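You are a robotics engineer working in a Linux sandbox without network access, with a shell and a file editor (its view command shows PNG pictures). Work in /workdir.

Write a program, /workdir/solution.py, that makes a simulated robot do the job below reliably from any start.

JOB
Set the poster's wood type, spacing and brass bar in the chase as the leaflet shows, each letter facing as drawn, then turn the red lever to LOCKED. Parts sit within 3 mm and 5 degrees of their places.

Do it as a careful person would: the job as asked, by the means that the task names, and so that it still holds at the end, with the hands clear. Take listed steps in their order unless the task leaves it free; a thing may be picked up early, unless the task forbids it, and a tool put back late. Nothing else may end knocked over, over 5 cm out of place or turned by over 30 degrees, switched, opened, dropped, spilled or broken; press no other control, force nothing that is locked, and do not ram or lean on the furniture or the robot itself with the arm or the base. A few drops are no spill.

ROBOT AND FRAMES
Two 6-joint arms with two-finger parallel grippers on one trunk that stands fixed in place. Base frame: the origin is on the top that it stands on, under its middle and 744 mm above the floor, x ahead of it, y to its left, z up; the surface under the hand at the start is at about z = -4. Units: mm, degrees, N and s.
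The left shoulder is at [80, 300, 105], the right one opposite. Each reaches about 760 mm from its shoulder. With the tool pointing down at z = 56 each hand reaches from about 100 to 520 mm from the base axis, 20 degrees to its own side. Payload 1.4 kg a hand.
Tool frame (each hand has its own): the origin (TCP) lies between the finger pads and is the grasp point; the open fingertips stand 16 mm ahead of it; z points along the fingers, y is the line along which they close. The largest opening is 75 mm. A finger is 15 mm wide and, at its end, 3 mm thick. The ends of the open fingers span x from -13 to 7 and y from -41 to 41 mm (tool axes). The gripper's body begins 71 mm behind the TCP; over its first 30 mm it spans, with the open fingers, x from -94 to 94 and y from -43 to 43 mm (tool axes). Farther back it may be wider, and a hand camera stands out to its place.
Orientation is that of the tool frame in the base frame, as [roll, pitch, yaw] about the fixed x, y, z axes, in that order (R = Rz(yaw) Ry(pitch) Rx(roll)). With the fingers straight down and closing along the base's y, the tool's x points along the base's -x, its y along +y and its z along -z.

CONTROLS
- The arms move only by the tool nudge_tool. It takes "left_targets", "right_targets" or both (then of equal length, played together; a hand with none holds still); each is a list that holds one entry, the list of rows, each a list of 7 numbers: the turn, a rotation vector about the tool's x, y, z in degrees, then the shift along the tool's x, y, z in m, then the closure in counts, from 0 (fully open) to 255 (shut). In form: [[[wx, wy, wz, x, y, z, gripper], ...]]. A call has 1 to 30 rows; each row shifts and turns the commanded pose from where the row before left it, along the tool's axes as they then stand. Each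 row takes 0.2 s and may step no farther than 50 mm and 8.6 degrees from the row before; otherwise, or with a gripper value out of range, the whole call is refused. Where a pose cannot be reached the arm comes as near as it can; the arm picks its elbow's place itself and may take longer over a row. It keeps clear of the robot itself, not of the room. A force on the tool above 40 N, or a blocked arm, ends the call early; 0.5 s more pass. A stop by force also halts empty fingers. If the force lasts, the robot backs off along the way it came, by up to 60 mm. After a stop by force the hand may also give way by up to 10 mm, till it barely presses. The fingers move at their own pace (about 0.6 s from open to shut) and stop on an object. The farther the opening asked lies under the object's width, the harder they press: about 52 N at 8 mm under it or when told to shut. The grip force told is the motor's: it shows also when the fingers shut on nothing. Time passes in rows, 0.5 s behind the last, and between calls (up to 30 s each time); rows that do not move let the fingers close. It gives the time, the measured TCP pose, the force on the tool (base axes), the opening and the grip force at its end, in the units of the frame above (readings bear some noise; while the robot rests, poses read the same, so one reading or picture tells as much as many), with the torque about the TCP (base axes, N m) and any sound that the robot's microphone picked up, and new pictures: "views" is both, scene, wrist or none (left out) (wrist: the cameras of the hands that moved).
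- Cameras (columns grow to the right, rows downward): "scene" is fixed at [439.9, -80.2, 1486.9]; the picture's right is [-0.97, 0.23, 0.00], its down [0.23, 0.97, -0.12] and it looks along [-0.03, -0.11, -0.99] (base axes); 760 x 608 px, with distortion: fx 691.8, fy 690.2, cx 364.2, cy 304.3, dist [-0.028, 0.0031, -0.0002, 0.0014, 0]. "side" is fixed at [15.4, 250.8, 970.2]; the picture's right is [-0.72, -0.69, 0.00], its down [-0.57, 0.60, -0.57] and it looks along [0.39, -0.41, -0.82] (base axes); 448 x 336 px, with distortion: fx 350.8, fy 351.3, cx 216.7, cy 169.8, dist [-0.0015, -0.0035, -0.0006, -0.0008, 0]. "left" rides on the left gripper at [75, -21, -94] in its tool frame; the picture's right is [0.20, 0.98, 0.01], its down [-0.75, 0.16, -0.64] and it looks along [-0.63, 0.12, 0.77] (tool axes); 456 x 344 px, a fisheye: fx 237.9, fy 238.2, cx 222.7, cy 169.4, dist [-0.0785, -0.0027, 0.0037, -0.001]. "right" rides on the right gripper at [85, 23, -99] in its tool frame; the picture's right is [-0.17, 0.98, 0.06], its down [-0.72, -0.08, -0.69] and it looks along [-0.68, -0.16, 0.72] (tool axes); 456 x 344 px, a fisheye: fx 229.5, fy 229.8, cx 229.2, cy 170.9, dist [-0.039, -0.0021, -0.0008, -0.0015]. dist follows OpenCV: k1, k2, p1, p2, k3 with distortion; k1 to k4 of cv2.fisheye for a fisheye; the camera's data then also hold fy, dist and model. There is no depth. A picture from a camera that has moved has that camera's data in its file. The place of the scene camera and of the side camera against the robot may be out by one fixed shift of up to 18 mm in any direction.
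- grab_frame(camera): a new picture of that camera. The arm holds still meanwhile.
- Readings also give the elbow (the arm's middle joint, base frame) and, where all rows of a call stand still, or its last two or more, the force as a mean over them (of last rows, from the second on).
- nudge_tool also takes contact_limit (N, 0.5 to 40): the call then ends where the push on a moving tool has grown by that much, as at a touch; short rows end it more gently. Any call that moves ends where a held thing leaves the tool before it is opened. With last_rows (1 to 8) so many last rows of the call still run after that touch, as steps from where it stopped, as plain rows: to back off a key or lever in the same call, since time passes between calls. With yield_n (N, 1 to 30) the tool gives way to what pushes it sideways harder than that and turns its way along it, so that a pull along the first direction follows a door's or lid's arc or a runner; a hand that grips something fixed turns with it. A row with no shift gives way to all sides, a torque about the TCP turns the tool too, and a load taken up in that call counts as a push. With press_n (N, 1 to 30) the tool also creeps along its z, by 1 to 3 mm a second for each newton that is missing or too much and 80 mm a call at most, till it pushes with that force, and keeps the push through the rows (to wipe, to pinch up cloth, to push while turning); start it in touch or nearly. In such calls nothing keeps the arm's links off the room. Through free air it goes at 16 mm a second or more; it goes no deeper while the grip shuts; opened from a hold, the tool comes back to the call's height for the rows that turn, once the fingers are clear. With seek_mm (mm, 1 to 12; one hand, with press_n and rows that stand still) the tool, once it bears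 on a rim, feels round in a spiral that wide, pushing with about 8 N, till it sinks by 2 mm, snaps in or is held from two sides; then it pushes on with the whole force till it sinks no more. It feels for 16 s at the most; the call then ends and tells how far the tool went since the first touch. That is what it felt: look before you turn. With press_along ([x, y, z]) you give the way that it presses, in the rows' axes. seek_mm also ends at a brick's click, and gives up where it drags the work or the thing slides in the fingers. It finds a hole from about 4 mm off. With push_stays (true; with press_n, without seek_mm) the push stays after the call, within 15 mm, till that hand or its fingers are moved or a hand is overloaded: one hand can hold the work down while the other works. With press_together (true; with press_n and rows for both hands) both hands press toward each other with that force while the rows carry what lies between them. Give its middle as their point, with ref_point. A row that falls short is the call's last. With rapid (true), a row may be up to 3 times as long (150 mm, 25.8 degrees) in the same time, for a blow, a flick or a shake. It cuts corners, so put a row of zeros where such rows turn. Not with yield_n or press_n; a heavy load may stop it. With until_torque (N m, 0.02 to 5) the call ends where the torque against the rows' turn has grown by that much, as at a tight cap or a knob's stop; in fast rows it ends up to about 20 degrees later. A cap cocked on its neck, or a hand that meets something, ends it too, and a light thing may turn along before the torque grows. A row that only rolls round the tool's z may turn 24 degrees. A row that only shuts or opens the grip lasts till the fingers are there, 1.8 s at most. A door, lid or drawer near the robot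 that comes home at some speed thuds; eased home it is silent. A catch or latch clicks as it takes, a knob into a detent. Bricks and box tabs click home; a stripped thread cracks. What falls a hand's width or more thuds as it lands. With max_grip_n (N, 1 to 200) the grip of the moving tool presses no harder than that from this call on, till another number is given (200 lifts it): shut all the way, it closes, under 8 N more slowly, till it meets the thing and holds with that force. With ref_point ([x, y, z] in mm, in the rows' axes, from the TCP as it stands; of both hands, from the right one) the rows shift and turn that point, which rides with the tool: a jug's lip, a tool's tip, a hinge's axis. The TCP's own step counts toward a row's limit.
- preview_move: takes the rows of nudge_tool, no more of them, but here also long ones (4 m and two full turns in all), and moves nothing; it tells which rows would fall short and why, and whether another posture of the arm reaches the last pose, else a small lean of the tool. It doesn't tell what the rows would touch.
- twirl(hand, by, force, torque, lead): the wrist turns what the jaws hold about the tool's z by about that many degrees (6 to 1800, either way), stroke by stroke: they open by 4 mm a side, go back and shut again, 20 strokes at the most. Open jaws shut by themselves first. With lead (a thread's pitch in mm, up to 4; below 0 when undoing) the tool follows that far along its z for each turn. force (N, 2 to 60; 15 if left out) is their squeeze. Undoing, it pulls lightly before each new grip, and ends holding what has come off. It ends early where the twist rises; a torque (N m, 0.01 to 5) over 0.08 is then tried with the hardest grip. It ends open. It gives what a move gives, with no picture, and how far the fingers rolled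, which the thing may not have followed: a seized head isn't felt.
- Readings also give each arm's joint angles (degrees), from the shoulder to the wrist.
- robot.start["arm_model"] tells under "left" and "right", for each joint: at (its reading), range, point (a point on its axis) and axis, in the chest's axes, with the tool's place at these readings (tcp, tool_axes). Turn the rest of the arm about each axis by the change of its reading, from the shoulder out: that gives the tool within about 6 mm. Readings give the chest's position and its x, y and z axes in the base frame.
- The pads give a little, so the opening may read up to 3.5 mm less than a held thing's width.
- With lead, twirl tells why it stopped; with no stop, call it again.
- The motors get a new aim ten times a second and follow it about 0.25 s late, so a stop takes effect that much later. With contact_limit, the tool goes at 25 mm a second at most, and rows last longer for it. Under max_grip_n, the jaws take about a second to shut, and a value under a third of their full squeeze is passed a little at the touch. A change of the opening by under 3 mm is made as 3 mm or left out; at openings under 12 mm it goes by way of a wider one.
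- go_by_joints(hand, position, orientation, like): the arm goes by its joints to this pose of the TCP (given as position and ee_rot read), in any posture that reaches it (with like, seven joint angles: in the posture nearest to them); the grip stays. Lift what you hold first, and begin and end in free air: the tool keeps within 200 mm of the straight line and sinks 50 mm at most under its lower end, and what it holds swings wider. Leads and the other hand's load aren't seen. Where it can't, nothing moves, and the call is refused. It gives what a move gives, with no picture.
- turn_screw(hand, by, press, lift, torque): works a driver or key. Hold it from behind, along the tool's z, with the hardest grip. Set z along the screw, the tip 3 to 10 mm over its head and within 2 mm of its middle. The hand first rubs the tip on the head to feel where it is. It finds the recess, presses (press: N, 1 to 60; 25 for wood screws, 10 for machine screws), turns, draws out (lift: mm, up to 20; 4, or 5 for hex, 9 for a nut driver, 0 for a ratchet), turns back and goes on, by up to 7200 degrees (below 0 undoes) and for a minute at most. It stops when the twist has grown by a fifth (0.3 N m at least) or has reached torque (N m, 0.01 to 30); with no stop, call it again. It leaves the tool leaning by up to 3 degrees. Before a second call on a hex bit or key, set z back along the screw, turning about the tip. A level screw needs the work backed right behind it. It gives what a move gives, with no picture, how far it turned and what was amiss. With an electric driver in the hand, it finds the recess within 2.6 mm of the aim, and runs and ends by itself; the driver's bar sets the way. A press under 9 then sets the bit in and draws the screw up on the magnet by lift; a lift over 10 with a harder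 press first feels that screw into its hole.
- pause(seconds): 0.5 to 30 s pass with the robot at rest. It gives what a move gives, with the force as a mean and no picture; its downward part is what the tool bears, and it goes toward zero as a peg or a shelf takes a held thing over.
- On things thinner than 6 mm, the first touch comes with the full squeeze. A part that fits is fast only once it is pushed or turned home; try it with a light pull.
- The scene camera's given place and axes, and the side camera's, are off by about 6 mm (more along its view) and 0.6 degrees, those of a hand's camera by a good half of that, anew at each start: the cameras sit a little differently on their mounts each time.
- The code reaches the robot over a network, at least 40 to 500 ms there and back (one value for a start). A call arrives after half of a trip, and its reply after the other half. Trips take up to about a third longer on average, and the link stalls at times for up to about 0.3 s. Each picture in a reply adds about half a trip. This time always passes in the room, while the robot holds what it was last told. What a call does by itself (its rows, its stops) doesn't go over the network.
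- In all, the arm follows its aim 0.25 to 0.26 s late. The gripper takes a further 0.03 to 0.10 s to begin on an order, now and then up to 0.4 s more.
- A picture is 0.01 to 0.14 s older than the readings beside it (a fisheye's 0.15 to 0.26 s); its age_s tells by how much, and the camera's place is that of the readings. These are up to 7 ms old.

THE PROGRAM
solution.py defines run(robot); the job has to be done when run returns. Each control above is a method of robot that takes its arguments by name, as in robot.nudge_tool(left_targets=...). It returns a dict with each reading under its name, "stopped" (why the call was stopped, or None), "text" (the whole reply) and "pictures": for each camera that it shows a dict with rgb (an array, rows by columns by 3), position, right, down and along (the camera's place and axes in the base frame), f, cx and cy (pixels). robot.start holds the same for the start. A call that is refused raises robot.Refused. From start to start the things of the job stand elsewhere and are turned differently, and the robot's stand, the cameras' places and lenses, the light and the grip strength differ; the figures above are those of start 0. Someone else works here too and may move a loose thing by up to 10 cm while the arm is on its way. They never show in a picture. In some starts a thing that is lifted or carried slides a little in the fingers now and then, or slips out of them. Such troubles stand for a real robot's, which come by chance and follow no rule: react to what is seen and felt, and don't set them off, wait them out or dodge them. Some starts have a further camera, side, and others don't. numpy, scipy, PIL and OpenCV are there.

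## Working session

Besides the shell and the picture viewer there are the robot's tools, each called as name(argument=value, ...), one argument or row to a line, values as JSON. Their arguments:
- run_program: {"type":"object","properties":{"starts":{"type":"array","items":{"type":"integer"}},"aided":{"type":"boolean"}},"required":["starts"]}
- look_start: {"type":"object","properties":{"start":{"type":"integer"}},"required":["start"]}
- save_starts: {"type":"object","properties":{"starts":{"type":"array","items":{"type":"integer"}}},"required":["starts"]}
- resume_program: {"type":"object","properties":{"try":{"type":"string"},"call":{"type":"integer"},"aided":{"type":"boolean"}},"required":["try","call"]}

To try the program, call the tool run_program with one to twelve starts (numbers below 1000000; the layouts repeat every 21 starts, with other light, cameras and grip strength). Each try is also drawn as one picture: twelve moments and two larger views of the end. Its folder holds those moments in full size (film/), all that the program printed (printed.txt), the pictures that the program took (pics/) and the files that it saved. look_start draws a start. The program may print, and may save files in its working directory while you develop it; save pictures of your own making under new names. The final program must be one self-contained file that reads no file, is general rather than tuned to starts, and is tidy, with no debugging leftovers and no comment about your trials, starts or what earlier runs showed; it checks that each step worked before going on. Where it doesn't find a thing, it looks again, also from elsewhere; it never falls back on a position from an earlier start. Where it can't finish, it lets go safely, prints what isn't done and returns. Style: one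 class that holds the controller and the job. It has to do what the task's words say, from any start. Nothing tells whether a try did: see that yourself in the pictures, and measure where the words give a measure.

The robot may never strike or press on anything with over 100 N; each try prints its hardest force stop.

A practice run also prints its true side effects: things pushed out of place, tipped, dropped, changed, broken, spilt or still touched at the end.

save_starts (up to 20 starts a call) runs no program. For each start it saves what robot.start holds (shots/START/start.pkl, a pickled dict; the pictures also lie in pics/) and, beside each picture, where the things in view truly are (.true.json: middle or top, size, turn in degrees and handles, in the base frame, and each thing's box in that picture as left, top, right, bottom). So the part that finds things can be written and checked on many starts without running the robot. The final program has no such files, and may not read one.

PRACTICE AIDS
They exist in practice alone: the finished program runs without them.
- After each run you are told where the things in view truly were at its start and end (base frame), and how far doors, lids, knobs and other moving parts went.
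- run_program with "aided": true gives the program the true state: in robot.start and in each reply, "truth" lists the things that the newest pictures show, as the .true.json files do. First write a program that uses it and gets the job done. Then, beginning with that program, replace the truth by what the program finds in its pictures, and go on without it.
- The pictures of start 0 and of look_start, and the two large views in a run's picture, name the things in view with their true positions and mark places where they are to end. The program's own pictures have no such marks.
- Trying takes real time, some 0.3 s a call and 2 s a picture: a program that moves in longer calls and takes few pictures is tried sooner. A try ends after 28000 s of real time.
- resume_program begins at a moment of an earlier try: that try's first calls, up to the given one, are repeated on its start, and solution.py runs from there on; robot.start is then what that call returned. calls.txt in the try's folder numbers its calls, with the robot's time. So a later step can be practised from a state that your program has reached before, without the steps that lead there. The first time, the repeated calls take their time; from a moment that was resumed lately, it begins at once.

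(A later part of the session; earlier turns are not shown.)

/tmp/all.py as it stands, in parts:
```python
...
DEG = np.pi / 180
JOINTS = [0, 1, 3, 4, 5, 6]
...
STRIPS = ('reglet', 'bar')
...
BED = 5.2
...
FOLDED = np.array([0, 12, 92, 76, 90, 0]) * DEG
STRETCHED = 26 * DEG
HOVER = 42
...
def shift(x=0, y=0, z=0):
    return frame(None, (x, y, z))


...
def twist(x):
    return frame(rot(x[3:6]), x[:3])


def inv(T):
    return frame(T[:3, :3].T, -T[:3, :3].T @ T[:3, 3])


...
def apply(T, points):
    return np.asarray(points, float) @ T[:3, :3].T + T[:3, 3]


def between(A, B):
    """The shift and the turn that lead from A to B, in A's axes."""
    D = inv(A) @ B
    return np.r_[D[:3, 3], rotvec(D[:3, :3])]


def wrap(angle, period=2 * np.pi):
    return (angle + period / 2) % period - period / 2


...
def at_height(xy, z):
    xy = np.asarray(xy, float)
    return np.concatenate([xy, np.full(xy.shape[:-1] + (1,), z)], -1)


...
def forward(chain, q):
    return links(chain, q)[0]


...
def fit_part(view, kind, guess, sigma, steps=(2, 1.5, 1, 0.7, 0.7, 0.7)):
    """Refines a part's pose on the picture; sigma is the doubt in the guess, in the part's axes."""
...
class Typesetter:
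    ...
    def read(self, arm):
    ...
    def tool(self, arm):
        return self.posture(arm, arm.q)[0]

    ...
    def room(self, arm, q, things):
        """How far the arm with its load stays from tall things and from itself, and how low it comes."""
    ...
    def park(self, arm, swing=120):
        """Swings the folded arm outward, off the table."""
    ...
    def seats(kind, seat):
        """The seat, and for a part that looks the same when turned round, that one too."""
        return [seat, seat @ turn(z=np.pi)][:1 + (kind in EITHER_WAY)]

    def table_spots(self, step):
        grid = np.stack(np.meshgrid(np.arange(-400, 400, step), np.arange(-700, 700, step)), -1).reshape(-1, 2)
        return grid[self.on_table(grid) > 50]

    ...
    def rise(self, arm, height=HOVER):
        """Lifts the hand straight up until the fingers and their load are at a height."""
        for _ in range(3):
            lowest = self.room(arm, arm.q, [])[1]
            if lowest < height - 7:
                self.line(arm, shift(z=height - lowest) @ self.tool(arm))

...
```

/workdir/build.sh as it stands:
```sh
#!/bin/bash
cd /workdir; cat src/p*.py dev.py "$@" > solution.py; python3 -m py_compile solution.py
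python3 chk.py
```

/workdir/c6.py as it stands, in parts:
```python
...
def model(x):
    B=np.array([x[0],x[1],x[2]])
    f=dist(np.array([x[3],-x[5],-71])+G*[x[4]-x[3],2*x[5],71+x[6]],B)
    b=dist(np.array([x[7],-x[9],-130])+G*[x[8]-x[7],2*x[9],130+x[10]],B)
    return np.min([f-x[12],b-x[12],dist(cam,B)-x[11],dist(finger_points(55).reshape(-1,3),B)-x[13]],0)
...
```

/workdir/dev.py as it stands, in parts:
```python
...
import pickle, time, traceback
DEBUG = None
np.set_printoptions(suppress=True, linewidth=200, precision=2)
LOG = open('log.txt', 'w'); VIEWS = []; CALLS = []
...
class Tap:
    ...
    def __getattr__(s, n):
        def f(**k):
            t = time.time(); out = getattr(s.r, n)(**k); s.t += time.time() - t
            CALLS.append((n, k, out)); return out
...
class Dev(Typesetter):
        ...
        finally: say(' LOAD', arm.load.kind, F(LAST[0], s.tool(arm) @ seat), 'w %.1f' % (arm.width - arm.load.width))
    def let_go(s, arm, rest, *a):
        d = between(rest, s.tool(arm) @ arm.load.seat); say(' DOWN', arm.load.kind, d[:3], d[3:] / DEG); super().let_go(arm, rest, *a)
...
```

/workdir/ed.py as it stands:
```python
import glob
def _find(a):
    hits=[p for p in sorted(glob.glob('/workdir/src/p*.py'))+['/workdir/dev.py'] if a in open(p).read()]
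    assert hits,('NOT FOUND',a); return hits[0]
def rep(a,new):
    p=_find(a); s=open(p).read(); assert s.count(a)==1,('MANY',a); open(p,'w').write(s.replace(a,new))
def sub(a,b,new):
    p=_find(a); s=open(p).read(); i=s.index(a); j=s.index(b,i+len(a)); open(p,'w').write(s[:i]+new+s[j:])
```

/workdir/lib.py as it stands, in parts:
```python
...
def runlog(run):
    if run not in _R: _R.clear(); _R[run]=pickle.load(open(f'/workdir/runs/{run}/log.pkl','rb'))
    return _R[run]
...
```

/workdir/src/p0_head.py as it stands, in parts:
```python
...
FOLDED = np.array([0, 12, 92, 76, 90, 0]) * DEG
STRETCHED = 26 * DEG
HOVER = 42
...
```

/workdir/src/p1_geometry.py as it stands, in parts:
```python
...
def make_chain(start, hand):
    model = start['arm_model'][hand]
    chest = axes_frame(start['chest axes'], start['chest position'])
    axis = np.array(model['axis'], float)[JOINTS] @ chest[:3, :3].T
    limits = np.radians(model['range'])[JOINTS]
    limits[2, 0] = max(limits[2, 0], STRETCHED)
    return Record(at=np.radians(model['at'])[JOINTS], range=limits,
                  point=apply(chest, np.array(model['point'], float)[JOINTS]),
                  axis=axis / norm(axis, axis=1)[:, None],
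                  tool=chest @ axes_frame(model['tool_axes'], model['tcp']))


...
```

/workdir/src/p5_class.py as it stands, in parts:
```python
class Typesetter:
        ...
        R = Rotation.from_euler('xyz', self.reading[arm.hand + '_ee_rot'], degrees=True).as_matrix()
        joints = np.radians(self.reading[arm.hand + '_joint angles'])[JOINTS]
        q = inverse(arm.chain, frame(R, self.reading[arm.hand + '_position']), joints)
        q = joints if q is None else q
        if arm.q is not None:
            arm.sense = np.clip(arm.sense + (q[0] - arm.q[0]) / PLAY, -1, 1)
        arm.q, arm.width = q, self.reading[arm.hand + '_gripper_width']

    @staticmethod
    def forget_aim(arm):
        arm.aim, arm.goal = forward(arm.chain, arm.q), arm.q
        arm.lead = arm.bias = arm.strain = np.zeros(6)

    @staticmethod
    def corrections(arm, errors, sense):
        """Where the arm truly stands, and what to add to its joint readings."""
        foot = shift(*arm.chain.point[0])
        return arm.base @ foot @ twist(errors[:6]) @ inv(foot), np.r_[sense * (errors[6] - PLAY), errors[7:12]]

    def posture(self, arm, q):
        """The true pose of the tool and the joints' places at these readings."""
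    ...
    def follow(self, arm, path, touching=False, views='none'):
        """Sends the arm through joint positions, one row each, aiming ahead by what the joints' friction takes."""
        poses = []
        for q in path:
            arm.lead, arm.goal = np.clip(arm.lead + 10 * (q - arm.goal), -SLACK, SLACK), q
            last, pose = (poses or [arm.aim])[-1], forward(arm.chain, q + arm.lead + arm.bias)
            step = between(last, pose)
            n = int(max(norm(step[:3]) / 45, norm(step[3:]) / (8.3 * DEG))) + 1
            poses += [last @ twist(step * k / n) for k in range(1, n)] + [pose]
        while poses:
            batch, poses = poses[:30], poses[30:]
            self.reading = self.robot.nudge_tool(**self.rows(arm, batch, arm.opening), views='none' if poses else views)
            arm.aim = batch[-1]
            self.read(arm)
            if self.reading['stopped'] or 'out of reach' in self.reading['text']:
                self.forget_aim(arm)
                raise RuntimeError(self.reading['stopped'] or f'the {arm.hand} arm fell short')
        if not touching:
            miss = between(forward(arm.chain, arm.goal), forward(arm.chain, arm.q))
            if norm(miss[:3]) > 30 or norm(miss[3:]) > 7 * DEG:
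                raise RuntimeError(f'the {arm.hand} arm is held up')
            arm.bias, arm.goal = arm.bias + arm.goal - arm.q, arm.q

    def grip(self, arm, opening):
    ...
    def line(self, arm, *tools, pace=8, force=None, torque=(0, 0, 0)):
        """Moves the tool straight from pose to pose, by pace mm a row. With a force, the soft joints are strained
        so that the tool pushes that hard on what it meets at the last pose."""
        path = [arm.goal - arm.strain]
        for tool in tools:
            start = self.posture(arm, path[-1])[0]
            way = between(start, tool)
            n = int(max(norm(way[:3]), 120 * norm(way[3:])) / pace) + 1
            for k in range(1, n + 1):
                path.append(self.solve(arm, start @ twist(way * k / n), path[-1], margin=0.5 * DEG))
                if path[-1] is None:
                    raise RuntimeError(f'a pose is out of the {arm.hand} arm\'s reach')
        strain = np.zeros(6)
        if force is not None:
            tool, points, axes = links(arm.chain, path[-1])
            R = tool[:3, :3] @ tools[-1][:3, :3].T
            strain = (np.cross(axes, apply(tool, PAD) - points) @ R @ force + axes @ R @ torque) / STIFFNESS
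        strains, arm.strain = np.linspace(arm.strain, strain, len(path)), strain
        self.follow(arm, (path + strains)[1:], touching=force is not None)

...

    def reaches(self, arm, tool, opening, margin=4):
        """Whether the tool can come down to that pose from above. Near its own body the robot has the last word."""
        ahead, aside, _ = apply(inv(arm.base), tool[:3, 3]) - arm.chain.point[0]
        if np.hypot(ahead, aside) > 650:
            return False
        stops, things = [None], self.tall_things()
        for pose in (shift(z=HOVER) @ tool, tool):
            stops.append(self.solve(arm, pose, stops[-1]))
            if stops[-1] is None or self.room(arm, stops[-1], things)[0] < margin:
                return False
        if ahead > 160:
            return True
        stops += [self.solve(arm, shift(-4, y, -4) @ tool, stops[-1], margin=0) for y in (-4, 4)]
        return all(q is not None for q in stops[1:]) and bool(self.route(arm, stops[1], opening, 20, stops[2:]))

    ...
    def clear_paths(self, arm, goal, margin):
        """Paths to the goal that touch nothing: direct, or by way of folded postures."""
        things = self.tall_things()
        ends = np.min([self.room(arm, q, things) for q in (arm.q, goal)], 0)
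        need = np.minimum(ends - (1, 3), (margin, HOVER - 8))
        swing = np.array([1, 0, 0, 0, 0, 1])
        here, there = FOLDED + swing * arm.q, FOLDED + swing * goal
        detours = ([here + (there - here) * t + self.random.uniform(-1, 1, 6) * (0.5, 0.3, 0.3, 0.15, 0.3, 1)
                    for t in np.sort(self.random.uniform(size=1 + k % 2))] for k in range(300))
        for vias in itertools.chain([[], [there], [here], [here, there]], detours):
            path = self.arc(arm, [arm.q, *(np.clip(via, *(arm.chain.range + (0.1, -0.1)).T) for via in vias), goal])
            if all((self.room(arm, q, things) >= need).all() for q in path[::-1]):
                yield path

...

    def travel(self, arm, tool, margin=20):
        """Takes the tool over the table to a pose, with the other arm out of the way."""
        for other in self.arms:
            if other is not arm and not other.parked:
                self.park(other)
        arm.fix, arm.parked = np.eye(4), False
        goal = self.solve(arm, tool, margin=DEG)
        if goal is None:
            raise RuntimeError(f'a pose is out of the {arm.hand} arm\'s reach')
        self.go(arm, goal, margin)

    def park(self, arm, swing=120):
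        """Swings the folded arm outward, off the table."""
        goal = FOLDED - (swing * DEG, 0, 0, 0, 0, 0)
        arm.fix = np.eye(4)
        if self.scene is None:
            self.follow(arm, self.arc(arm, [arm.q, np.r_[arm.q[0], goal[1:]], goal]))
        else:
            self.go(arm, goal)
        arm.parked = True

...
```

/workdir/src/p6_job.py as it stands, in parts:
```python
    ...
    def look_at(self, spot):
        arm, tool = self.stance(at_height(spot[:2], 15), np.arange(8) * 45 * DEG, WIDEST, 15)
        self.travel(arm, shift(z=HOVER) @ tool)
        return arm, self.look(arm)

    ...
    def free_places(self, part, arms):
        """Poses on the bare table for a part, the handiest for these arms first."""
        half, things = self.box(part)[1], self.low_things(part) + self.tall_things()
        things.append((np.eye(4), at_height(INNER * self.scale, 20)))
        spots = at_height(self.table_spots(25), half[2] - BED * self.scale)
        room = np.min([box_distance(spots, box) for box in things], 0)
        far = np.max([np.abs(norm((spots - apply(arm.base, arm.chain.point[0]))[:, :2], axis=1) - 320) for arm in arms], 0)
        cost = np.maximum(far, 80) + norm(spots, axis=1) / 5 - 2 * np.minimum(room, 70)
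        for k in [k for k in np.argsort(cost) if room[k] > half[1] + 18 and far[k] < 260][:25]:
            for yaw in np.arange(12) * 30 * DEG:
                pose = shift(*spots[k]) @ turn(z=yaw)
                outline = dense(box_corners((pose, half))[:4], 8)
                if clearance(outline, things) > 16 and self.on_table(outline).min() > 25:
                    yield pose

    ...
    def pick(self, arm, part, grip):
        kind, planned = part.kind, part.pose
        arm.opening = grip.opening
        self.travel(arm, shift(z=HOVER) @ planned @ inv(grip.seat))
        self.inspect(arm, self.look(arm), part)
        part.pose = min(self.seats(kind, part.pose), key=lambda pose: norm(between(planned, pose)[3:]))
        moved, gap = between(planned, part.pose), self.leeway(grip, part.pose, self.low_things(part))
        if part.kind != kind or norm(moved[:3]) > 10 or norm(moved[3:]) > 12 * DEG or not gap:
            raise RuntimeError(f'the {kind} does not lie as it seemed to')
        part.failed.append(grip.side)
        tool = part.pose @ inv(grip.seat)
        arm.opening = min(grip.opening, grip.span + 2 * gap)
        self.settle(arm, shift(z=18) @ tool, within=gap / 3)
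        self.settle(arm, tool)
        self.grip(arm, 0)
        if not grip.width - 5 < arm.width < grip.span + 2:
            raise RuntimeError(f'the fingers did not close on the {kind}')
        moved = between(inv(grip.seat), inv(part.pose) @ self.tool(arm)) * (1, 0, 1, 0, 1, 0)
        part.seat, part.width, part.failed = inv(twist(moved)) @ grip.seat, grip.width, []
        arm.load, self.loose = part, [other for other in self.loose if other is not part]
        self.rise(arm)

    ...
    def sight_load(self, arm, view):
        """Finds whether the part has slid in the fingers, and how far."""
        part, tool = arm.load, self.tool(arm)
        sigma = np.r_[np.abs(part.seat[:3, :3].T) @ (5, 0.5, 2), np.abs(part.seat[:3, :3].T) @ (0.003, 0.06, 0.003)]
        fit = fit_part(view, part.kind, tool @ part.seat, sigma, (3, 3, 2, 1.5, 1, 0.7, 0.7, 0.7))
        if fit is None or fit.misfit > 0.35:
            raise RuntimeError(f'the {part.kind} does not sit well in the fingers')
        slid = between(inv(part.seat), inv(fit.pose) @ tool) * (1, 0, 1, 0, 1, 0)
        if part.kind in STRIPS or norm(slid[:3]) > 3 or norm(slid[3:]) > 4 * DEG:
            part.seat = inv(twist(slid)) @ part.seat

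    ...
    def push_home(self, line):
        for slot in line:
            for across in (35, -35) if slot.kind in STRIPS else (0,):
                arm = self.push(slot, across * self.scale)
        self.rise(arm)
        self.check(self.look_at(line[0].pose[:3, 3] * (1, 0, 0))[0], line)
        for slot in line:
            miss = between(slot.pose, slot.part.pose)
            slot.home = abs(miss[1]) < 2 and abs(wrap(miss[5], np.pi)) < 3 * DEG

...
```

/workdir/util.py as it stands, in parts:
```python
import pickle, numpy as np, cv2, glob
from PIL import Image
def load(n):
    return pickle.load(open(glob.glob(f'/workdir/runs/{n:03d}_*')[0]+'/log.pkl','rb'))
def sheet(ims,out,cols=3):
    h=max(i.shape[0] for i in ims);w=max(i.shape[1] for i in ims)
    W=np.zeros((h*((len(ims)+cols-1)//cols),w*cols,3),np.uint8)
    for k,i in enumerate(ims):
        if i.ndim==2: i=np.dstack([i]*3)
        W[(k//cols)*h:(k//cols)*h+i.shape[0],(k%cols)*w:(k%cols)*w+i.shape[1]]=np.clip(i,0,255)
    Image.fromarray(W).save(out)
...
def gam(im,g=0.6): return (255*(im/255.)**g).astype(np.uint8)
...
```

View /workdir/v/a.png

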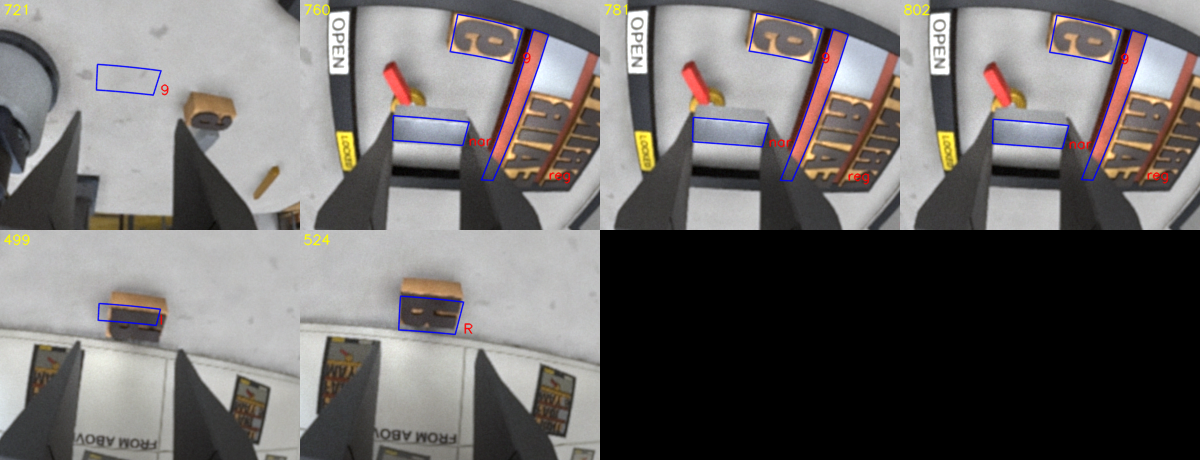

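```bash
cd /workdir; awk '$1>=272 && $1<=279' runs/012_start4/log.txt | cut -c1-330; echo ...; awk '$1>=366 && $1<=373' runs/012_start4/log.txt | cut -c1-230; python3 -c "
from lib import *
s,C,V=runlog('012_start4')
print(np.array(s['arm_model']['right']['range']), s['arm_model']['right']['point'])
for n in (276,277,370,371,372): print(n, C[n-1][2].get('right_joint angles'),C[n-1][2].get('right_position'))
import collections
s,C,V=runlog('012_start5')
c=collections.Counter(re.sub(r'[-\d.]+','#',o['text'])[:260] for n,k,o in C if n=='preview_move')
for t,n in c.most_common(8): print(n,t)
"
```

```text
273 PLAN F (-203.2 52.3 5.7 y-22.9 t0.5) ('right', 0, 12, -28, '8.7', array([-2.32, -0.  , 15.3 ]), '(-25.0 175.0 5.7 y90.0 t0.0)') 5.5s t 448.5
275       mv r 11  (-192.6 52.6 63.7 y-11.5 t27.1) [5.66 1.15 1.34] dq [-0.3   0.67 -1.18  0.12  0.17  0.38] bias [ 0.3  -0.67  1.18 -0.12 -0.17 -0.38] w 60.9 [0.7, 0.2, 1.2] 
276       mv r 2  (-192.6 52.6 63.7 y-11.5 t27.1) [0. 0. 0.] dq [0. 0. 0. 0. 0. 0.] bias [ 0.18 -0.4   0.71 -0.07 -0.1  -0.23] w 60.9 [0.1, 0.1, 0.0] 
276   look 41 right
276    refit F [-3.24 -1.62  2.47] [-0.11  0.73 -1.2 ] mis 0.09 hue 0.08 shown 1.00 ok
276   take_in 12 gone new
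276  INSPECT F (-203.2 52.3 5.7 y-24.1 t0.0) fix [ 3.63  0.23 -2.45]
277       mv r 4  (-193.7 52.0 58.2 y-11.6 t27.8) [ 4.54  0.66 19.94] dq [ 0.26 -1.49 -3.98  5.5   0.42 -0.04] bias [0. 0. 0. 0. 0. 0.] w 60.9 [-0.3, -0.2, 0.3]  right hand out of reach, approached as far as the arm can: row 2 (row 2: the arm would meet the robot's body; short by 6.0 mm and 0.0 degrees)
277 TROUBLE the right arm fell short
278       mv r 1 T (-193.7 52.0 58.2 y-11.6 t27.8) [0. 0. 0.] dq [0. 0. 0. 0. 0. 0.] bias [0. 0. 0. 0. 0. 0.] w 60.9 [0.4, 0.6, 0.9] 
...
367       mv r 14  (-27.6 180.1 61.7 y83.9 t19.8) [-2.99  1.52 -1.34] dq [ 0.29 -0.24  0.52 -0.41 -0.56  0.25] bias [-0.29  0.24 -0.52  0.41  0.56 -0.25] w 43.4 [-1.3, -3.7, -0.9] 
368       mv r 2  (-27.6 180.2 61.7 y83.9 t19.8) [ 0.   0.1 -0. ] dq [ 0.01  0.02 -0.03  0.01 -0.    0.01] bias [-0.18  0.12 -0.28  0.23  0.34 -0.16] w 43.4 [-2.3, -3.2, -0.7] 
368   look 43 right
368  LOAD F [ 0.01 -0.11  1.8 ] [ 3.37 -9.02  1.67] mis 0.06 hue 0.11 shown 0.95 ok w 4.0
369       mv r 5  (-23.8 180.6 24.9 y84.3 t29.7) [ 0.59 -0.18 -0.54] dq [ 0.02 -0.13  0.29 -0.36  0.18 -0.23] bias [-0.2   0.25 -0.57  0.59  0.16  0.08] w 43.4 [-2.1, -4.3, 0.2] 
370       mv r 7 T (-24.6 179.8 21.1 y84.4 t30.4) [-0.17 -0.92  9.69] dq [ 0.12 -0.58 -0.93  2.01  0.4  -0.07] bias [-0.2   0.25 -0.57  0.59  0.16  0.08] w 43.4 [-0.1, 0.0, 2.8] 
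370  DOWN F [-0.99 -0.41  2.76] [-0.26  0.55  0.35]
371       mv r 1 T (-24.7 178.8 21.9 y84.4 t30.5) [ 0.16 -1.4   0.81] dq [-0.16 -0.17  0.18  0.1   0.02 -0.11] bias [-0.2   0.25 -0.57  0.59  0.16  0.08] w 43.3 [-2.3, -1.4, -1.1] 
372       mv r 3 T (-24.7 178.8 21.9 y84.3 t30.5) [ 0.25 -1.4   0.81] dq [-0.19 -0.13  0.11  0.14 -0.01 -0.05] bias [-0.2   0.25 -0.57  0.59  0.16  0.08] w 58.2 [-1.8, -1.4, 0.0] 
372 TROUBLE a pose is out of the right arm's reach
373       mv r 1 T (-24.5 178.7 22.0 y84.3 t30.5) [ 0.29 -0.2   0.1 ] dq [-0.05 -0.01 -0.01  0.01  0.02 -0.05] bias [-0.2   0.25 -0.57  0.59  0.16  0.08] w 58.2 [-0.2, 0.0, 0.5] 
373 TROUBLE a pose is out of the right arm's reach
[[-148.  173.]
 [ -88.  118.]
 [   0.    0.]
 [   2.  175.]
 [ -88.   88.]
 [   2.  178.]
 [-118.  118.]] [[60.0, -300.0, -40.9], [64.0, -319.6, 0.0], [64.0, -319.6, 0.0], [65.1, -325.2, 264.0], [114.8, -572.4, 257.3], [122.5, -611.0, 183.2], [114.6, -572.3, 148.0]]
276 [19.0, -6.1, 0.0, 136.0, 73.4, 76.6, 28.5] [127.5, -214.7, 59.7]
277 [18.9, -6.0, 0.0, 137.2, 72.9, 76.4, 28.4] [122.8, -215.7, 56.7]
370 [54.5, 44.8, 0.0, 78.9, 81.7, 104.4, -25.6] [287.8, -83.7, 15.5]
371 [54.3, 44.7, 0.0, 78.8, 82.0, 104.5, -25.7] [288.0, -85.1, 16.3]
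372 [54.3, 44.7, 0.0, 78.8, 82.0, 104.5, -25.7] [288.1, -85.1, 16.3]
3604 right hand would fall short: row #, #, #, #, #, #, # (row #: the arm would meet the other arm; short by # mm and # degrees; no clear posture reaches the last pose from here)
2828 every row is in reach
2387 right hand would fall short: row #, #, #, #, #, # (row #: the arm would meet the other arm; short by # mm and # degrees; no clear posture reaches the last pose from here)
1589 right hand would fall short: row #, #, #, #, #, #, #, # (row #: the arm would meet the other arm; short by # mm and # degrees; no clear posture reaches the last pose from here)
628 right hand would fall short: row #, #, #, #, # (row #: the arm would meet the other arm; short by # mm and # degrees; no clear posture reaches the last pose from here)
565 right hand would fall short: row #, #, #, #, #, #, #, #, # (row #: the arm would meet the other arm; short by # mm and # degrees; no clear posture reaches the last pose from here)
201 right hand would fall short: row #, #, #, #, #, #, #, # (row #: the arm would meet the other arm; short by # mm and # degrees; no clear posture reaches the last pose from here; it does with the tool turned by [#, #, #] degrees about the base axes)
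194 right hand would fall short: row #, #, #, #, #, #, #, #, # (row #: the arm would meet the other arm; short by # mm and # degrees; no clear posture reaches the last pose from here; it does with the tool turned by [#, #, #] degrees about the base axes)
```

```bash
cd /workdir && awk '($1>=497 && $1<=500) || ($1>=521 && $1<=529)' runs/012_start2/log.txt | grep -v " mv " | cut -c1-200; echo; python3 - <<'E'
import glob,re
for r in sorted(glob.glob('/workdir/runs/012*')):
    L=open(r+'/log.txt').read().split('\n'); print(r[-6:])
    for i,l in enumerate(L):
        if ' LOAD' in l:
            nxt=[m for m in L[i+1:i+40] if ' DOWN' in m or 'TROUBLE' in m or ' refit' in m or 'PLAN' in m][:2]
            if 'TROUBLE' in nxt[0] or 'PLAN' in nxt[1]: continue
            f=lambda s:' '.join('%5.1f'%float(x) for x in re.findall(r'-?\d+\.\d*',s)[:6])
            g=lambda s:s[s.index('mis'):] if 'mis' in s else ''
            a=f(l).split(); b=f(nxt[0]).split(); c=f(nxt[1]).split()
            if c: print(' %-6s'%l.split()[2],'load',a[0],a[2],a[4],g(l)[4:8],'| down',*b[:3],'| chk',c[0],c[1],c[5],g(nxt[1]))
E
```

```text
499   look 53 left
499    refit I [-0.35  5.32  3.28] [ 0.47 -1.15 -1.48] mis 0.13 hue 0.12 shown 1.00 ok
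499   take_in 10 gone new
499  INSPECT R (172.2 221.4 5.9 y-176.5 t0.0) fix [0.   0.   3.57]
499 TROUBLE the I does not lie as it seemed to
521   look 56 left
521    edges chase_edges 146 0.97 [ 0.59 -0.69  0.17] [-0.06 -0.27  0.03]
521    refit I [-0.38 -0.07 -0.85] [-1.01  1.   -0.31] mis 0.08 hue 0.09 shown 1.00 ok
521 PLAN R (172.2 221.4 5.9 y3.5 t0.0) ('left', 0, 0, 10, '1.0', array([ 1.56,  0.  , 15.99]), False) 0.0s t 876.5
524   look 57 left
524    refit R [-1.47 -0.1  -2.33] [0.48 4.46 1.26] mis 0.05 hue 0.06 shown 1.00 ok
524   take_in 9 gone new
524  INSPECT R (172.2 221.4 5.9 y-175.3 t0.0) fix [2.14 0.48 1.11]
524 TROUBLE the R does not lie as it seemed to
525 PLAN R (172.2 221.4 5.9 y-175.3 t0.0) ('left', 2, 0, 10, '1.0', array([ 1.56,  0.  , 15.99]), False) 0.0s t 884.2
528   look 58 left
528    refit R [-0.27 -0.6  -4.43] [-0.54 -2.96  0.06] mis 0.05 hue 0.05 shown 1.00 ok
528   take_in 9 gone new
528  INSPECT R (172.2 221.4 5.9 y-175.3 t0.0) fix [-0.22 -0.62  4.43]

start2
 narrow load -0.5 0.1 -3.5 0.25 | down -0.2 -0.9 -1.6 | chk -0.2 0.5 0.2 mis 0.03 hue 0.03 shown 1.00 ok
 T      load -0.2 0.4 -2.5 0.04 | down -0.3 0.2 -1.3 | chk -0.2 1.3 -0.1 mis 0.05 hue 0.05 shown 1.00 ok
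 N      load 0.3 1.8 4.5 0.08 | down 0.8 0.8 0.5 | chk -0.1 0.1 -0.0 mis 0.09 hue 0.12 shown 0.80 ok
 I      load 2.6 -4.5 2.2 0.04 | down 0.4 0.1 -2.7 | chk -2.9 1.8 0.4 mis 0.09 hue 0.12 shown 0.83 ok
 R      load -0.4 2.5 4.1 0.03 | down 0.0 0.9 -0.3 | chk 0.5 2.2 1.1 mis 0.16 hue 0.24 shown 0.70 ok
 P      load 1.1 -0.3 1.4 0.04 | down -1.5 1.6 -0.8 | chk 0.4 1.4 3.8 mis 0.09 hue 0.08 shown 0.60 ok
 reglet load 0.0 -1.4 -0.3 0.11 | down 0.7 -3.7 1.4 | chk -0.4 1.0 0.6 mis 0.04 hue 0.03 shown 0.99 ok
 F      load 0.4 0.9 -3.2 0.10 | down 0.5 -1.3 -0.9 | chk -0.9 -0.8 -0.2 mis 0.06 hue 0.06 shown 0.99 ok
 A      load -0.8 0.8 1.4 0.16 | down 2.0 0.7 -0.8 | chk -2.3 -0.7 -0.2 mis 0.13 hue 0.12 shown 0.99 ok
 I      load 0.0 0.9 -1.8 0.13 | down 0.4 0.2 -2.4 | chk -0.4 -0.1 -0.3 mis 0.08 hue 0.09 shown 1.00 ok
 R      load 3.5 3.2 -2.5 0.03 | down -0.2 -2.0 -0.5 | chk -1.3 1.1 0.7 mis 0.03 hue 0.24 shown 0.62 ok
 wide   load -1.3 -1.9 1.0 0.29 | down 1.6 -0.4 -0.4 | chk 1.1 2.1 2.6 mis 0.21 hue 0.06 shown 0.75 ok
 reglet load 0.0 -0.2 1.3 0.11 | down 0.6 -1.2 -0.1 | chk -0.4 0.8 0.6 mis 0.04 hue 0.02 shown 0.99 ok
 9      load -0.8 -0.3 -3.5 0.03 | down -1.6 -0.1 -0.2 | chk 1.1 -0.1 -0.7 mis 0.07 hue 0.05 shown 1.00 okTraceback (most recent call last):
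  File "<stdin>", line 7, in <module>
IndexError: list index out of range
```

```bash
cd /workdir && python3 - <<'E'
from ed import *
rep("min(self.seats(kind, part.pose), key","min(self.seats(part.kind, part.pose), key")
# joint limits
rep("""    limits = np.radians(model['range'])[JOINTS]
    limits[2, 0] = max(limits[2, 0], STRETCHED)
    return Record(at=np.radians(model['at'])[JOINTS], range=limits,""","""    return Record(at=np.radians(model['at'])[JOINTS], range=np.radians(model['range'])[JOINTS],""")
rep("""            last, pose = (poses or [arm.aim])[-1], forward(arm.chain, q + arm.lead + arm.bias)
""","""            aim = np.clip(q + arm.lead + arm.bias, *(arm.chain.range + (0.005, -0.005)).T)
            last, pose = (poses or [arm.aim])[-1], forward(arm.chain, aim)
""")
rep("path[-1], margin=0.5 * DEG))","path[-1], margin=-8 * DEG))")
rep("""            arm.bias, arm.goal = arm.bias + arm.goal - arm.q, arm.q
""","""            arm.bias, arm.goal = arm.bias + np.clip(arm.goal, *arm.chain.range.T) - arm.q, arm.q
""")
rep("            if stops[-1] is None or self.room(arm, stops[-1], things)[0] < margin:","            if stops[-1] is None or stops[-1][2] < STRETCHED or self.room(arm, stops[-1], things)[0] < margin:")
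rep("STRETCHED = 26 * DEG","STRETCHED = 30 * DEG\nBODY_ZONE = 160")
rep("""        if ahead > 160:
            return True
""","""        if ahead > BODY_ZONE:
            return True
        self.make_way(arm)
""")
sub("    def travel(self","        arm.fix, arm.parked = np.eye(4), False",'''    def make_way(self, arm):
        for other in self.arms:
            if other is not arm and not other.parked:
                self.rise(other)
                self.park(other)

    def travel(self, arm, tool, margin=20):
        """Takes the tool over the table to a pose, with the other arm out of the way."""
        self.make_way(arm)
        self.rise(arm)
''')
rep("""        goal = FOLDED - (swing * DEG, 0, 0, 0, 0, 0)
        arm.fix = np.eye(4)
""","""        goal = FOLDED - (swing * DEG, 0, 0, 0, 0, 0)
""")
rep("""            for other in self.arms:
                self.rise(other)
            self.travel(arm, shift(z=HOVER) @ tool)""","""            self.travel(arm, shift(z=HOVER) @ tool)""")
rep("for k in range(300))","for k in range(80))")
rep("""        spots = at_height(self.table_spots(25), half[2] - BED * self.scale)
""","""        spots = at_height(self.table_spots(25), half[2] - BED * self.scale)
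        spots = spots[self.from_foot(arms[0], spots)[:, 0] > BODY_ZONE + 10]
""")
rep("norm((spots - apply(arm.base, arm.chain.point[0]))[:, :2], axis=1)","norm(self.from_foot(arm, spots)[:, :2], axis=1)")
rep("apply(inv(arm.base), tool[:3, 3]) - arm.chain.point[0]","self.from_foot(arm, tool[:3, 3])")
rep("    def reaches(self",'''    @staticmethod
    def from_foot(arm, points):
        return apply(inv(arm.base), points) - arm.chain.point[0]

    def reaches(self''')
sub("        sigma = np.r_[np.abs(part.seat","    def let_go",'''        sigma = np.r_[np.abs(part.seat[:3, :3].T) @ (5, 0.5, 0.5), np.abs(part.seat[:3, :3].T) @ (0.003, 0.06, 0.003)]
        fit = fit_part(view, part.kind, tool @ part.seat, sigma, (3, 3, 2, 1.5, 1, 0.7, 0.7, 0.7))
        if fit and fit.misfit < 0.35:
            slid = between(inv(part.seat), inv(fit.pose) @ tool) * (1, 0, 1, 0, 1, 0)
            if part.kind in STRIPS or norm(slid[:3]) > 3.5 or norm(slid[3:]) > 6 * DEG:
                part.seat = inv(twist(slid)) @ part.seat

''')
rep("slot.home = abs(miss[1]) < 2 and abs(wrap(miss[5], np.pi)) < 3 * DEG","slot.home = abs(miss[1]) < 4 and abs(wrap(miss[5], np.pi)) < 5 * DEG")
rep("""            t = time.time(); out = getattr(s.r, n)(**k)""","""            if time.time() - T0 > 3000: raise SystemError('dev time limit')
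            t = time.time(); out = getattr(s.r, n)(**k)""")
rep("DEBUG = None\n","DEBUG = None; T0 = time.time()\n")
E
./build.sh; cat c9.py
```

```text
find_parts undefined {'DEBUG'}
turn_lever undefined {'say'}
work undefined {'say'}
from lib import *
import time,sys
from multiprocessing import Pool
cv2.setNumThreads(1)
R=pickle.load(open('det.pkl','rb')); S={x[0]:x[3] for x in pickle.load(open('scenes.pkl','rb')) if x[3] is not None}
def scenario(r):
    s,v,Ps,D,t,truth=r; Ps=[p[0] for p in Ps]; n=[0]
    def pv(**k): n[0]+=1; return dict(text='')
    d=Typesetter(Record(start=S[s],preview_move=pv)); d.n=n; d.scale=SCALE[s%21]
    C=v.robot@inv(v.pose); C=shift(*C[:2,3])@turn(z=yaw_of(C))
    off=np.median([min((np.array(t['centre'][:2])-(C@p.pose)[:2,3] for p in Ps),key=norm) for t in truth],0); C=shift(*off,truth[0]['foot_top_z'][0]+5)@C
    for a in d.arms: a.base=inv(C); a.q=a.goal=FOLDED-(120*DEG,0,0,0,0,0); a.parked=True
    v.hidden=v.hidden*False; d.cards=find_cards(v); d.table=apply(inv(C),at_height([(600,-720),(600,450),(-80,450),(-80,-720)] if C[1,3]<0 else [(600,-450),(600,720),(-80,720),(-80,-450)],0))[:,:2]
    d.loose=[Record(kind=p.kind,pose=shift(*p.pose[:2,3],(HALF[p.kind][2]-BED)*d.scale)@turn(z=yaw_of(p.pose)),failed=[]) for p in Ps]
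    d.loose=[p for p in d.loose if clearance(p.pose[:3,3],d.stands()[0])>5 and (C@p.pose)[0,3]>-50]; d.lay_out(); d.C=C; return d
def work(r):
    d=scenario(r); o='L%d '%(r[0]%21); t0=time.time(); left=list(d.loose)
    for sl in d.slots:
        c=[p for p in left if p.kind==sl.kind]
        if not c: o+='?'+sl.kind+' '; sl.part=Record(kind=sl.kind,pose=sl.pose.copy()); continue
        p=c[0]; left=[x for x in left if x is not p]; pl=d.plan(p,sl)
        if pl is None: o+='**%s%s** '%(p.kind,(d.C@p.pose)[:2,3].round())
        elif pl[2] is not None:
            o+='%s>%s%d/%d'%(p.kind[:3],pl[0].hand[0],pl[1].tilt,pl[1].skew); p.pose=pl[2]; pl=d.plan(p,sl); o+=' ' if pl and pl[2] is None else '!! '
        elif pl[1].cost>4: o+='%s:%s%d '%(p.kind[:3],pl[0].hand[0],pl[1].tilt)
        d.loose=left; p.pose=d.way_in(sl)[2].copy(); sl.part=p
        if sl.before: sl.before.part.pose=sl.before.pose.copy()
        if sl.last: p.pose=sl.pose.copy()
    return o+' pv %d %.0fs'%(d.n[0],time.time()-t0)
if __name__=='__main__':
    for o in Pool(2).imap(work,R): print(o)
```

run_program(
  starts=[2,5,3,4,8,9],
)

```text
start 2: the program ran to its end; ended at 1612 s after 974 calls; force stops 0; side effects: none; picture: runs/013_start2/film.png
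truly, at the start (base frame, mm): poster letter p middle [366.0, -21.0, 3.0], turned -17.0 degrees; poster letter r middle [254.0, -19.0, 3.0], turned 5.0 degrees; poster letter i middle [149.0, 443.0, 3.0], turned 165.0 degrees; poster letter n middle [82.0, -42.0, 3.0], turned 162.0 degrees; poster letter t middle [440.0, 325.0, 3.0], turned -166.0 degrees; narrow spacing block middle [425.0, 64.0, -1.0], turned -137.0 degrees; reglet strip middle [447.0, 439.0, -1.0], turned -90.0 degrees; poster letter f middle [127.0, 192.0, 3.0], turned -110.0 degrees; poster letter a middle [305.0, -265.0, 3.0], turned 49.0 degrees; poster letter i middle [320.0, 327.0, 3.0], turned 178.0 degrees; poster letter r middle [499.0, 410.0, 3.0], turned -179.0 degrees; wide spacing block middle [341.0, 54.0, -1.0], turned 166.0 degrees; reglet strip middle [218.0, -139.0, -1.0], turned -151.0 degrees; poster letter m middle [336.0, 430.0, 3.0], turned 10.0 degrees; poster letter a middle [249.0, 47.0, 3.0], turned -125.0 degrees; poster letter y middle [305.0, 544.0, 3.0], turned 133.0 degrees
truly, at the end (base frame, mm): poster letter p middle [408.0, 136.0, 8.0], turned -92.0 degrees; poster letter r middle [409.0, 164.0, 8.0], turned -92.0 degrees; poster letter i middle [357.0, 189.0, 8.0], turned -92.0 degrees; poster letter n middle [411.0, 209.0, 8.0], turned 88.0 degrees; poster letter t middle [412.0, 239.0, 8.0], turned -92.0 degrees; narrow spacing block middle [413.0, 261.0, 4.0], turned 88.0 degrees; reglet strip middle [384.0, 196.0, 4.0], turned 88.0 degrees; poster letter f middle [355.0, 136.0, 8.0], turned -92.0 degrees; poster letter a middle [303.0, 185.0, 8.0], turned -92.0 degrees; poster letter i middle [410.0, 186.0, 8.0], turned 88.0 degrees; poster letter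 r middle [358.0, 211.0, 8.0], turned -92.0 degrees; wide spacing block middle [359.0, 249.0, 4.0], turned -92.0 degrees; reglet strip middle [330.0, 199.0, 4.0], turned 88.0 degrees; poster letter m middle [302.0, 147.0, 8.0], turned -92.0 degrees; poster letter a middle [356.0, 165.0, 8.0], turned -92.0 degrees; poster letter y middle [304.0, 217.0, 8.0], turned -92.0 degrees

start 5: the program ran to its end; ended at 642 s after 328 calls; force stops 0; side effects: none; picture: runs/013_start5/film.png
truly, at the start (base frame, mm): poster letter p middle [96.0, -7.0, 11.0], turned 169.0 degrees; poster letter r middle [491.0, -328.0, 11.0], turned 8.0 degrees; poster letter i middle [396.0, -188.0, 11.0], turned -10.0 degrees; poster letter n middle [326.0, -281.0, 11.0], turned 63.0 degrees; poster letter t middle [267.0, -251.0, 11.0], turned 164.0 degrees; narrow spacing block middle [333.0, -196.0, 7.0], turned -168.0 degrees; reglet strip middle [267.0, -496.0, 7.0], turned -61.0 degrees; poster letter f middle [370.0, 145.0, 11.0], turned 136.0 degrees; poster letter a middle [397.0, -325.0, 11.0], turned -65.0 degrees; poster letter i middle [184.0, 66.0, 11.0], turned 150.0 degrees; poster letter r middle [220.0, 246.0, 11.0], turned 46.0 degrees; wide spacing block middle [210.0, 168.0, 7.0], turned 178.0 degrees; reglet strip middle [340.0, -479.0, 7.0], turned 96.0 degrees; poster letter m middle [314.0, -339.0, 11.0], turned 47.0 degrees; poster letter a middle [191.0, 332.0, 11.0], turned -161.0 degrees; poster letter y middle [37.0, 132.0, 11.0], turned -148.0 degrees
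truly, at the end (base frame, mm): poster letter p middle [412.0, -99.0, 16.0], turned -81.0 degrees; poster letter r middle [491.0, -328.0, 11.0], turned 8.0 degrees; poster letter i middle [399.0, -50.0, 16.0], turned 99.0 degrees; poster letter n middle [391.0, -28.0, 16.0], turned 99.0 degrees; poster letter t middle [386.0, 2.0, 16.0], turned -82.0 degrees; narrow spacing block middle [399.0, 27.0, 12.0], turned -83.0 degrees; reglet strip middle [267.0, -496.0, 7.0], turned -61.0 degrees; poster letter f middle [370.0, 145.0, 11.0], turned 136.0 degrees; poster letter a middle [397.0, -325.0, 11.0], turned -65.0 degrees; poster letter i middle [184.0, 66.0, 11.0], turned 150.0 degrees; poster letter r middle [405.0, -71.0, 16.0], turned -81.0 degrees; wide spacing block middle [210.0, 168.0, 7.0], turned 178.0 degrees; reglet strip middle [340.0, -479.0, 7.0], turned 96.0 degrees; poster letter m middle [314.0, -339.0, 11.0], turned 47.0 degrees; poster letter a middle [191.0, 332.0, 11.0], turned -161.0 degrees; poster letter y middle [37.0, 132.0, 11.0], turned -148.0 degrees
Stopped: something is in the right hand's way. Not set: narrow, reglet, F, A, I, R, wide, reglet, 9, narrow, Y, A, M, bar. The lever is not locked.

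start 3: the program ran to its end; ended at 813 s after 467 calls; force stops 0; side effects: none; picture: runs/013_start3/film.png
truly, at the start (base frame, mm): poster letter p middle [327.0, 50.0, 10.0], turned -123.0 degrees; poster letter r middle [245.0, -391.0, 10.0], turned -173.0 degrees; poster letter i middle [347.0, -24.0, 10.0], turned 101.0 degrees; poster letter n middle [394.0, -682.0, 10.0], turned 35.0 degrees; poster letter t middle [314.0, 172.0, 10.0], turned -19.0 degrees; narrow spacing block middle [86.0, -495.0, 5.0], turned -48.0 degrees; reglet strip middle [227.0, -16.0, 5.0], turned 102.0 degrees; poster letter f middle [160.0, -150.0, 10.0], turned -73.0 degrees; poster letter a middle [384.0, -592.0, 10.0], turned -46.0 degrees; poster letter i middle [203.0, -554.0, 10.0], turned -33.0 degrees; poster letter r middle [343.0, -496.0, 10.0], turned -100.0 degrees; wide spacing block middle [431.0, 43.0, 5.0], turned 160.0 degrees; reglet strip middle [447.0, -494.0, 5.0], turned 90.0 degrees; poster letter m middle [378.0, -389.0, 10.0], turned -119.0 degrees; poster letter a middle [410.0, 137.0, 10.0], turned -151.0 degrees; poster letter y middle [103.0, 57.0, 10.0], turned 163.0 degrees
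truly, at the end (base frame, mm): poster letter p middle [467.0, -261.0, 15.0], turned -83.0 degrees; poster letter r middle [464.0, -231.0, 15.0], turned -83.0 degrees; poster letter i middle [461.0, -207.0, 15.0], turned -83.0 degrees; poster letter n middle [458.0, -181.0, 15.0], turned -83.0 degrees; poster letter t middle [454.0, -149.0, 15.0], turned -83.0 degrees; narrow spacing block middle [86.0, -495.0, 5.0], turned -48.0 degrees; reglet strip middle [431.0, -199.0, 10.0], turned -83.0 degrees; poster letter f middle [397.0, -271.0, 15.0], turned -83.0 degrees; poster letter a middle [384.0, -592.0, 10.0], turned -46.0 degrees; poster letter i middle [392.0, -214.0, 15.0], turned 96.0 degrees; poster letter r middle [388.0, -190.0, 15.0], turned -83.0 degrees; wide spacing block middle [431.0, 43.0, 5.0], turned 160.0 degrees; reglet strip middle [447.0, -494.0, 5.0], turned 90.0 degrees; poster letter m middle [378.0, -389.0, 10.0], turned -119.0 degrees; poster letter a middle [393.0, -240.0, 15.0], turned -84.0 degrees; poster letter y middle [103.0, 57.0, 10.0], turned 163.0 degrees
Stopped: the wide does not lie as it seemed to. Not set: F, A, I, R, wide, reglet, 9, narrow, Y, A, M, bar. The lever is not locked.

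start 4: the program ran to its end; ended at 1719 s after 898 calls; force stops 0; side effects: none; picture: runs/013_start4/film.png
truly, at the start (base frame, mm): poster letter p middle [184.0, -107.0, 2.0], turned 44.0 degrees; poster letter r middle [120.0, -447.0, 2.0], turned 87.0 degrees; poster letter i middle [151.0, 105.0, 2.0], turned -137.0 degrees; poster letter n middle [301.0, -719.0, 2.0], turned -141.0 degrees; poster letter t middle [372.0, 59.0, 2.0], turned -180.0 degrees; narrow spacing block middle [164.0, -518.0, -2.0], turned -164.0 degrees; reglet strip middle [450.0, -62.0, -2.0], turned -98.0 degrees; poster letter f middle [117.0, -217.0, 2.0], turned -23.0 degrees; poster letter a middle [240.0, -461.0, 2.0], turned 80.0 degrees; poster letter i middle [367.0, 169.0, 2.0], turned -130.0 degrees; poster letter r middle [275.0, -110.0, 2.0], turned 44.0 degrees; wide spacing block middle [132.0, -598.0, -2.0], turned 34.0 degrees; reglet strip middle [353.0, -492.0, -2.0], turned 3.0 degrees; poster letter m middle [348.0, -436.0, 2.0], turned 16.0 degrees; poster letter a middle [127.0, -364.0, 2.0], turned 22.0 degrees; poster letter y middle [260.0, -396.0, 2.0], turned -80.0 degrees
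truly, at the end (base frame, mm): poster letter p middle [411.0, -320.0, 7.0], turned -89.0 degrees; poster letter r middle [120.0, -447.0, 2.0], turned 87.0 degrees; poster letter i middle [410.0, -272.0, 7.0], turned 91.0 degrees; poster letter n middle [410.0, -250.0, 7.0], turned 91.0 degrees; poster letter t middle [409.0, -221.0, 7.0], turned -89.0 degrees; narrow spacing block middle [408.0, -199.0, 3.0], turned 91.0 degrees; reglet strip middle [450.0, -62.0, -2.0], turned -98.0 degrees; poster letter f middle [159.0, -222.0, 3.0], turned 92.0 degrees; poster letter a middle [240.0, -461.0, 2.0], turned 80.0 degrees; poster letter i middle [367.0, 169.0, 2.0], turned -130.0 degrees; poster letter r middle [411.0, -293.0, 7.0], turned -89.0 degrees; wide spacing block middle [132.0, -598.0, -2.0], turned 34.0 degrees; reglet strip middle [384.0, -263.0, 3.0], turned -89.0 degrees; poster letter m middle [348.0, -436.0, 2.0], turned 16.0 degrees; poster letter a middle [127.0, -364.0, 2.0], turned 22.0 degrees; poster letter y middle [260.0, -396.0, 2.0], turned -80.0 degrees
Stopped: the F is nowhere to be seen. Not set: F, A, I, R, wide, reglet, 9, narrow, Y, A, M, bar. The lever is not locked.

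start 8: the program ran to its end; ended at 1258 s after 816 calls; force stops 0; side effects: none; picture: runs/013_start8/film.png
truly, at the start (base frame, mm): poster letter p middle [307.0, 252.0, 6.0], turned 27.0 degrees; poster letter r middle [214.0, -129.0, 6.0], turned -139.0 degrees; poster letter i middle [459.0, -114.0, 6.0], turned -78.0 degrees; poster letter n middle [87.0, 31.0, 6.0], turned 16.0 degrees; poster letter t middle [145.0, 232.0, 6.0], turned 120.0 degrees; narrow spacing block middle [172.0, -17.0, 2.0], turned 50.0 degrees; reglet strip middle [396.0, 321.0, 2.0], turned 154.0 degrees; poster letter f middle [484.0, 120.0, 6.0], turned -5.0 degrees; poster letter a middle [127.0, -181.0, 6.0], turned 157.0 degrees; poster letter i middle [167.0, 134.0, 6.0], turned 35.0 degrees; poster letter r middle [259.0, 382.0, 6.0], turned 34.0 degrees; wide spacing block middle [387.0, 454.0, 2.0], turned 117.0 degrees; reglet strip middle [222.0, -373.0, 2.0], turned -175.0 degrees; poster letter m middle [212.0, -215.0, 6.0], turned 154.0 degrees; poster letter a middle [379.0, -68.0, 6.0], turned -35.0 degrees; poster letter y middle [278.0, -114.0, 6.0], turned -17.0 degrees
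truly, at the end (base frame, mm): poster letter p middle [414.0, 48.0, 10.0], turned -92.0 degrees; poster letter r middle [415.0, 75.0, 10.0], turned -92.0 degrees; poster letter i middle [364.0, 98.0, 10.0], turned -91.0 degrees; poster letter n middle [416.0, 118.0, 10.0], turned 88.0 degrees; poster letter t middle [417.0, 147.0, 10.0], turned -92.0 degrees; narrow spacing block middle [418.0, 169.0, 6.0], turned -92.0 degrees; reglet strip middle [390.0, 106.0, 6.0], turned -92.0 degrees; poster letter f middle [363.0, 47.0, 10.0], turned -92.0 degrees; poster letter a middle [312.0, 94.0, 10.0], turned -92.0 degrees; poster letter i middle [416.0, 96.0, 10.0], turned -92.0 degrees; poster letter r middle [365.0, 120.0, 10.0], turned -92.0 degrees; wide spacing block middle [366.0, 156.0, 6.0], turned -92.0 degrees; reglet strip middle [338.0, 108.0, 6.0], turned -92.0 degrees; poster letter m middle [311.0, 57.0, 10.0], turned -92.0 degrees; poster letter a middle [363.0, 74.0, 10.0], turned -92.0 degrees; poster letter y middle [312.0, 125.0, 10.0], turned -92.0 degrees
Stopped: something is in the right hand's way. Not set: 9, bar. The lever is not locked.

start 9: the program ran to its end; ended at 1340 s after 831 calls; force stops 0; side effects: none; picture: runs/013_start9/film.png
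truly, at the start (base frame, mm): poster letter p middle [413.0, -517.0, 6.0], turned 54.0 degrees; poster letter r middle [365.0, -64.0, 6.0], turned 36.0 degrees; poster letter i middle [210.0, 51.0, 6.0], turned -179.0 degrees; poster letter n middle [260.0, -447.0, 6.0], turned 122.0 degrees; poster letter t middle [415.0, -602.0, 6.0], turned 113.0 degrees; narrow spacing block middle [471.0, -353.0, 2.0], turned 0.0 degrees; reglet strip middle [345.0, 60.0, 2.0], turned -37.0 degrees; poster letter f middle [353.0, -376.0, 6.0], turned -1.0 degrees; poster letter a middle [332.0, 173.0, 6.0], turned -4.0 degrees; poster letter i middle [158.0, -271.0, 6.0], turned -71.0 degrees; poster letter r middle [247.0, -50.0, 6.0], turned 105.0 degrees; wide spacing block middle [339.0, -493.0, 2.0], turned -81.0 degrees; reglet strip middle [309.0, -683.0, 2.0], turned -84.0 degrees; poster letter m middle [179.0, -607.0, 6.0], turned -42.0 degrees; poster letter a middle [115.0, 22.0, 6.0], turned 99.0 degrees; poster letter y middle [85.0, -555.0, 6.0], turned 136.0 degrees
truly, at the end (base frame, mm): poster letter p middle [442.0, -283.0, 11.0], turned -85.0 degrees; poster letter r middle [440.0, -254.0, 11.0], turned -85.0 degrees; poster letter i middle [438.0, -230.0, 11.0], turned -85.0 degrees; poster letter n middle [436.0, -206.0, 11.0], turned -85.0 degrees; poster letter t middle [433.0, -174.0, 11.0], turned -85.0 degrees; narrow spacing block middle [431.0, -150.0, 7.0], turned -85.0 degrees; reglet strip middle [409.0, -222.0, 7.0], turned 95.0 degrees; poster letter f middle [386.0, -290.0, 11.0], turned -85.0 degrees; poster letter a middle [325.0, -246.0, 11.0], turned -85.0 degrees; poster letter i middle [381.0, -234.0, 11.0], turned 95.0 degrees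; poster letter r middle [379.0, -211.0, 11.0], turned -85.0 degrees; wide spacing block middle [376.0, -171.0, 7.0], turned 95.0 degrees; reglet strip middle [352.0, -227.0, 7.0], turned 95.0 degrees; poster letter m middle [329.0, -285.0, 11.0], turned -85.0 degrees; poster letter a middle [383.0, -260.0, 11.0], turned -85.0 degrees; poster letter y middle [322.0, -212.0, 11.0], turned -85.0 degrees
```

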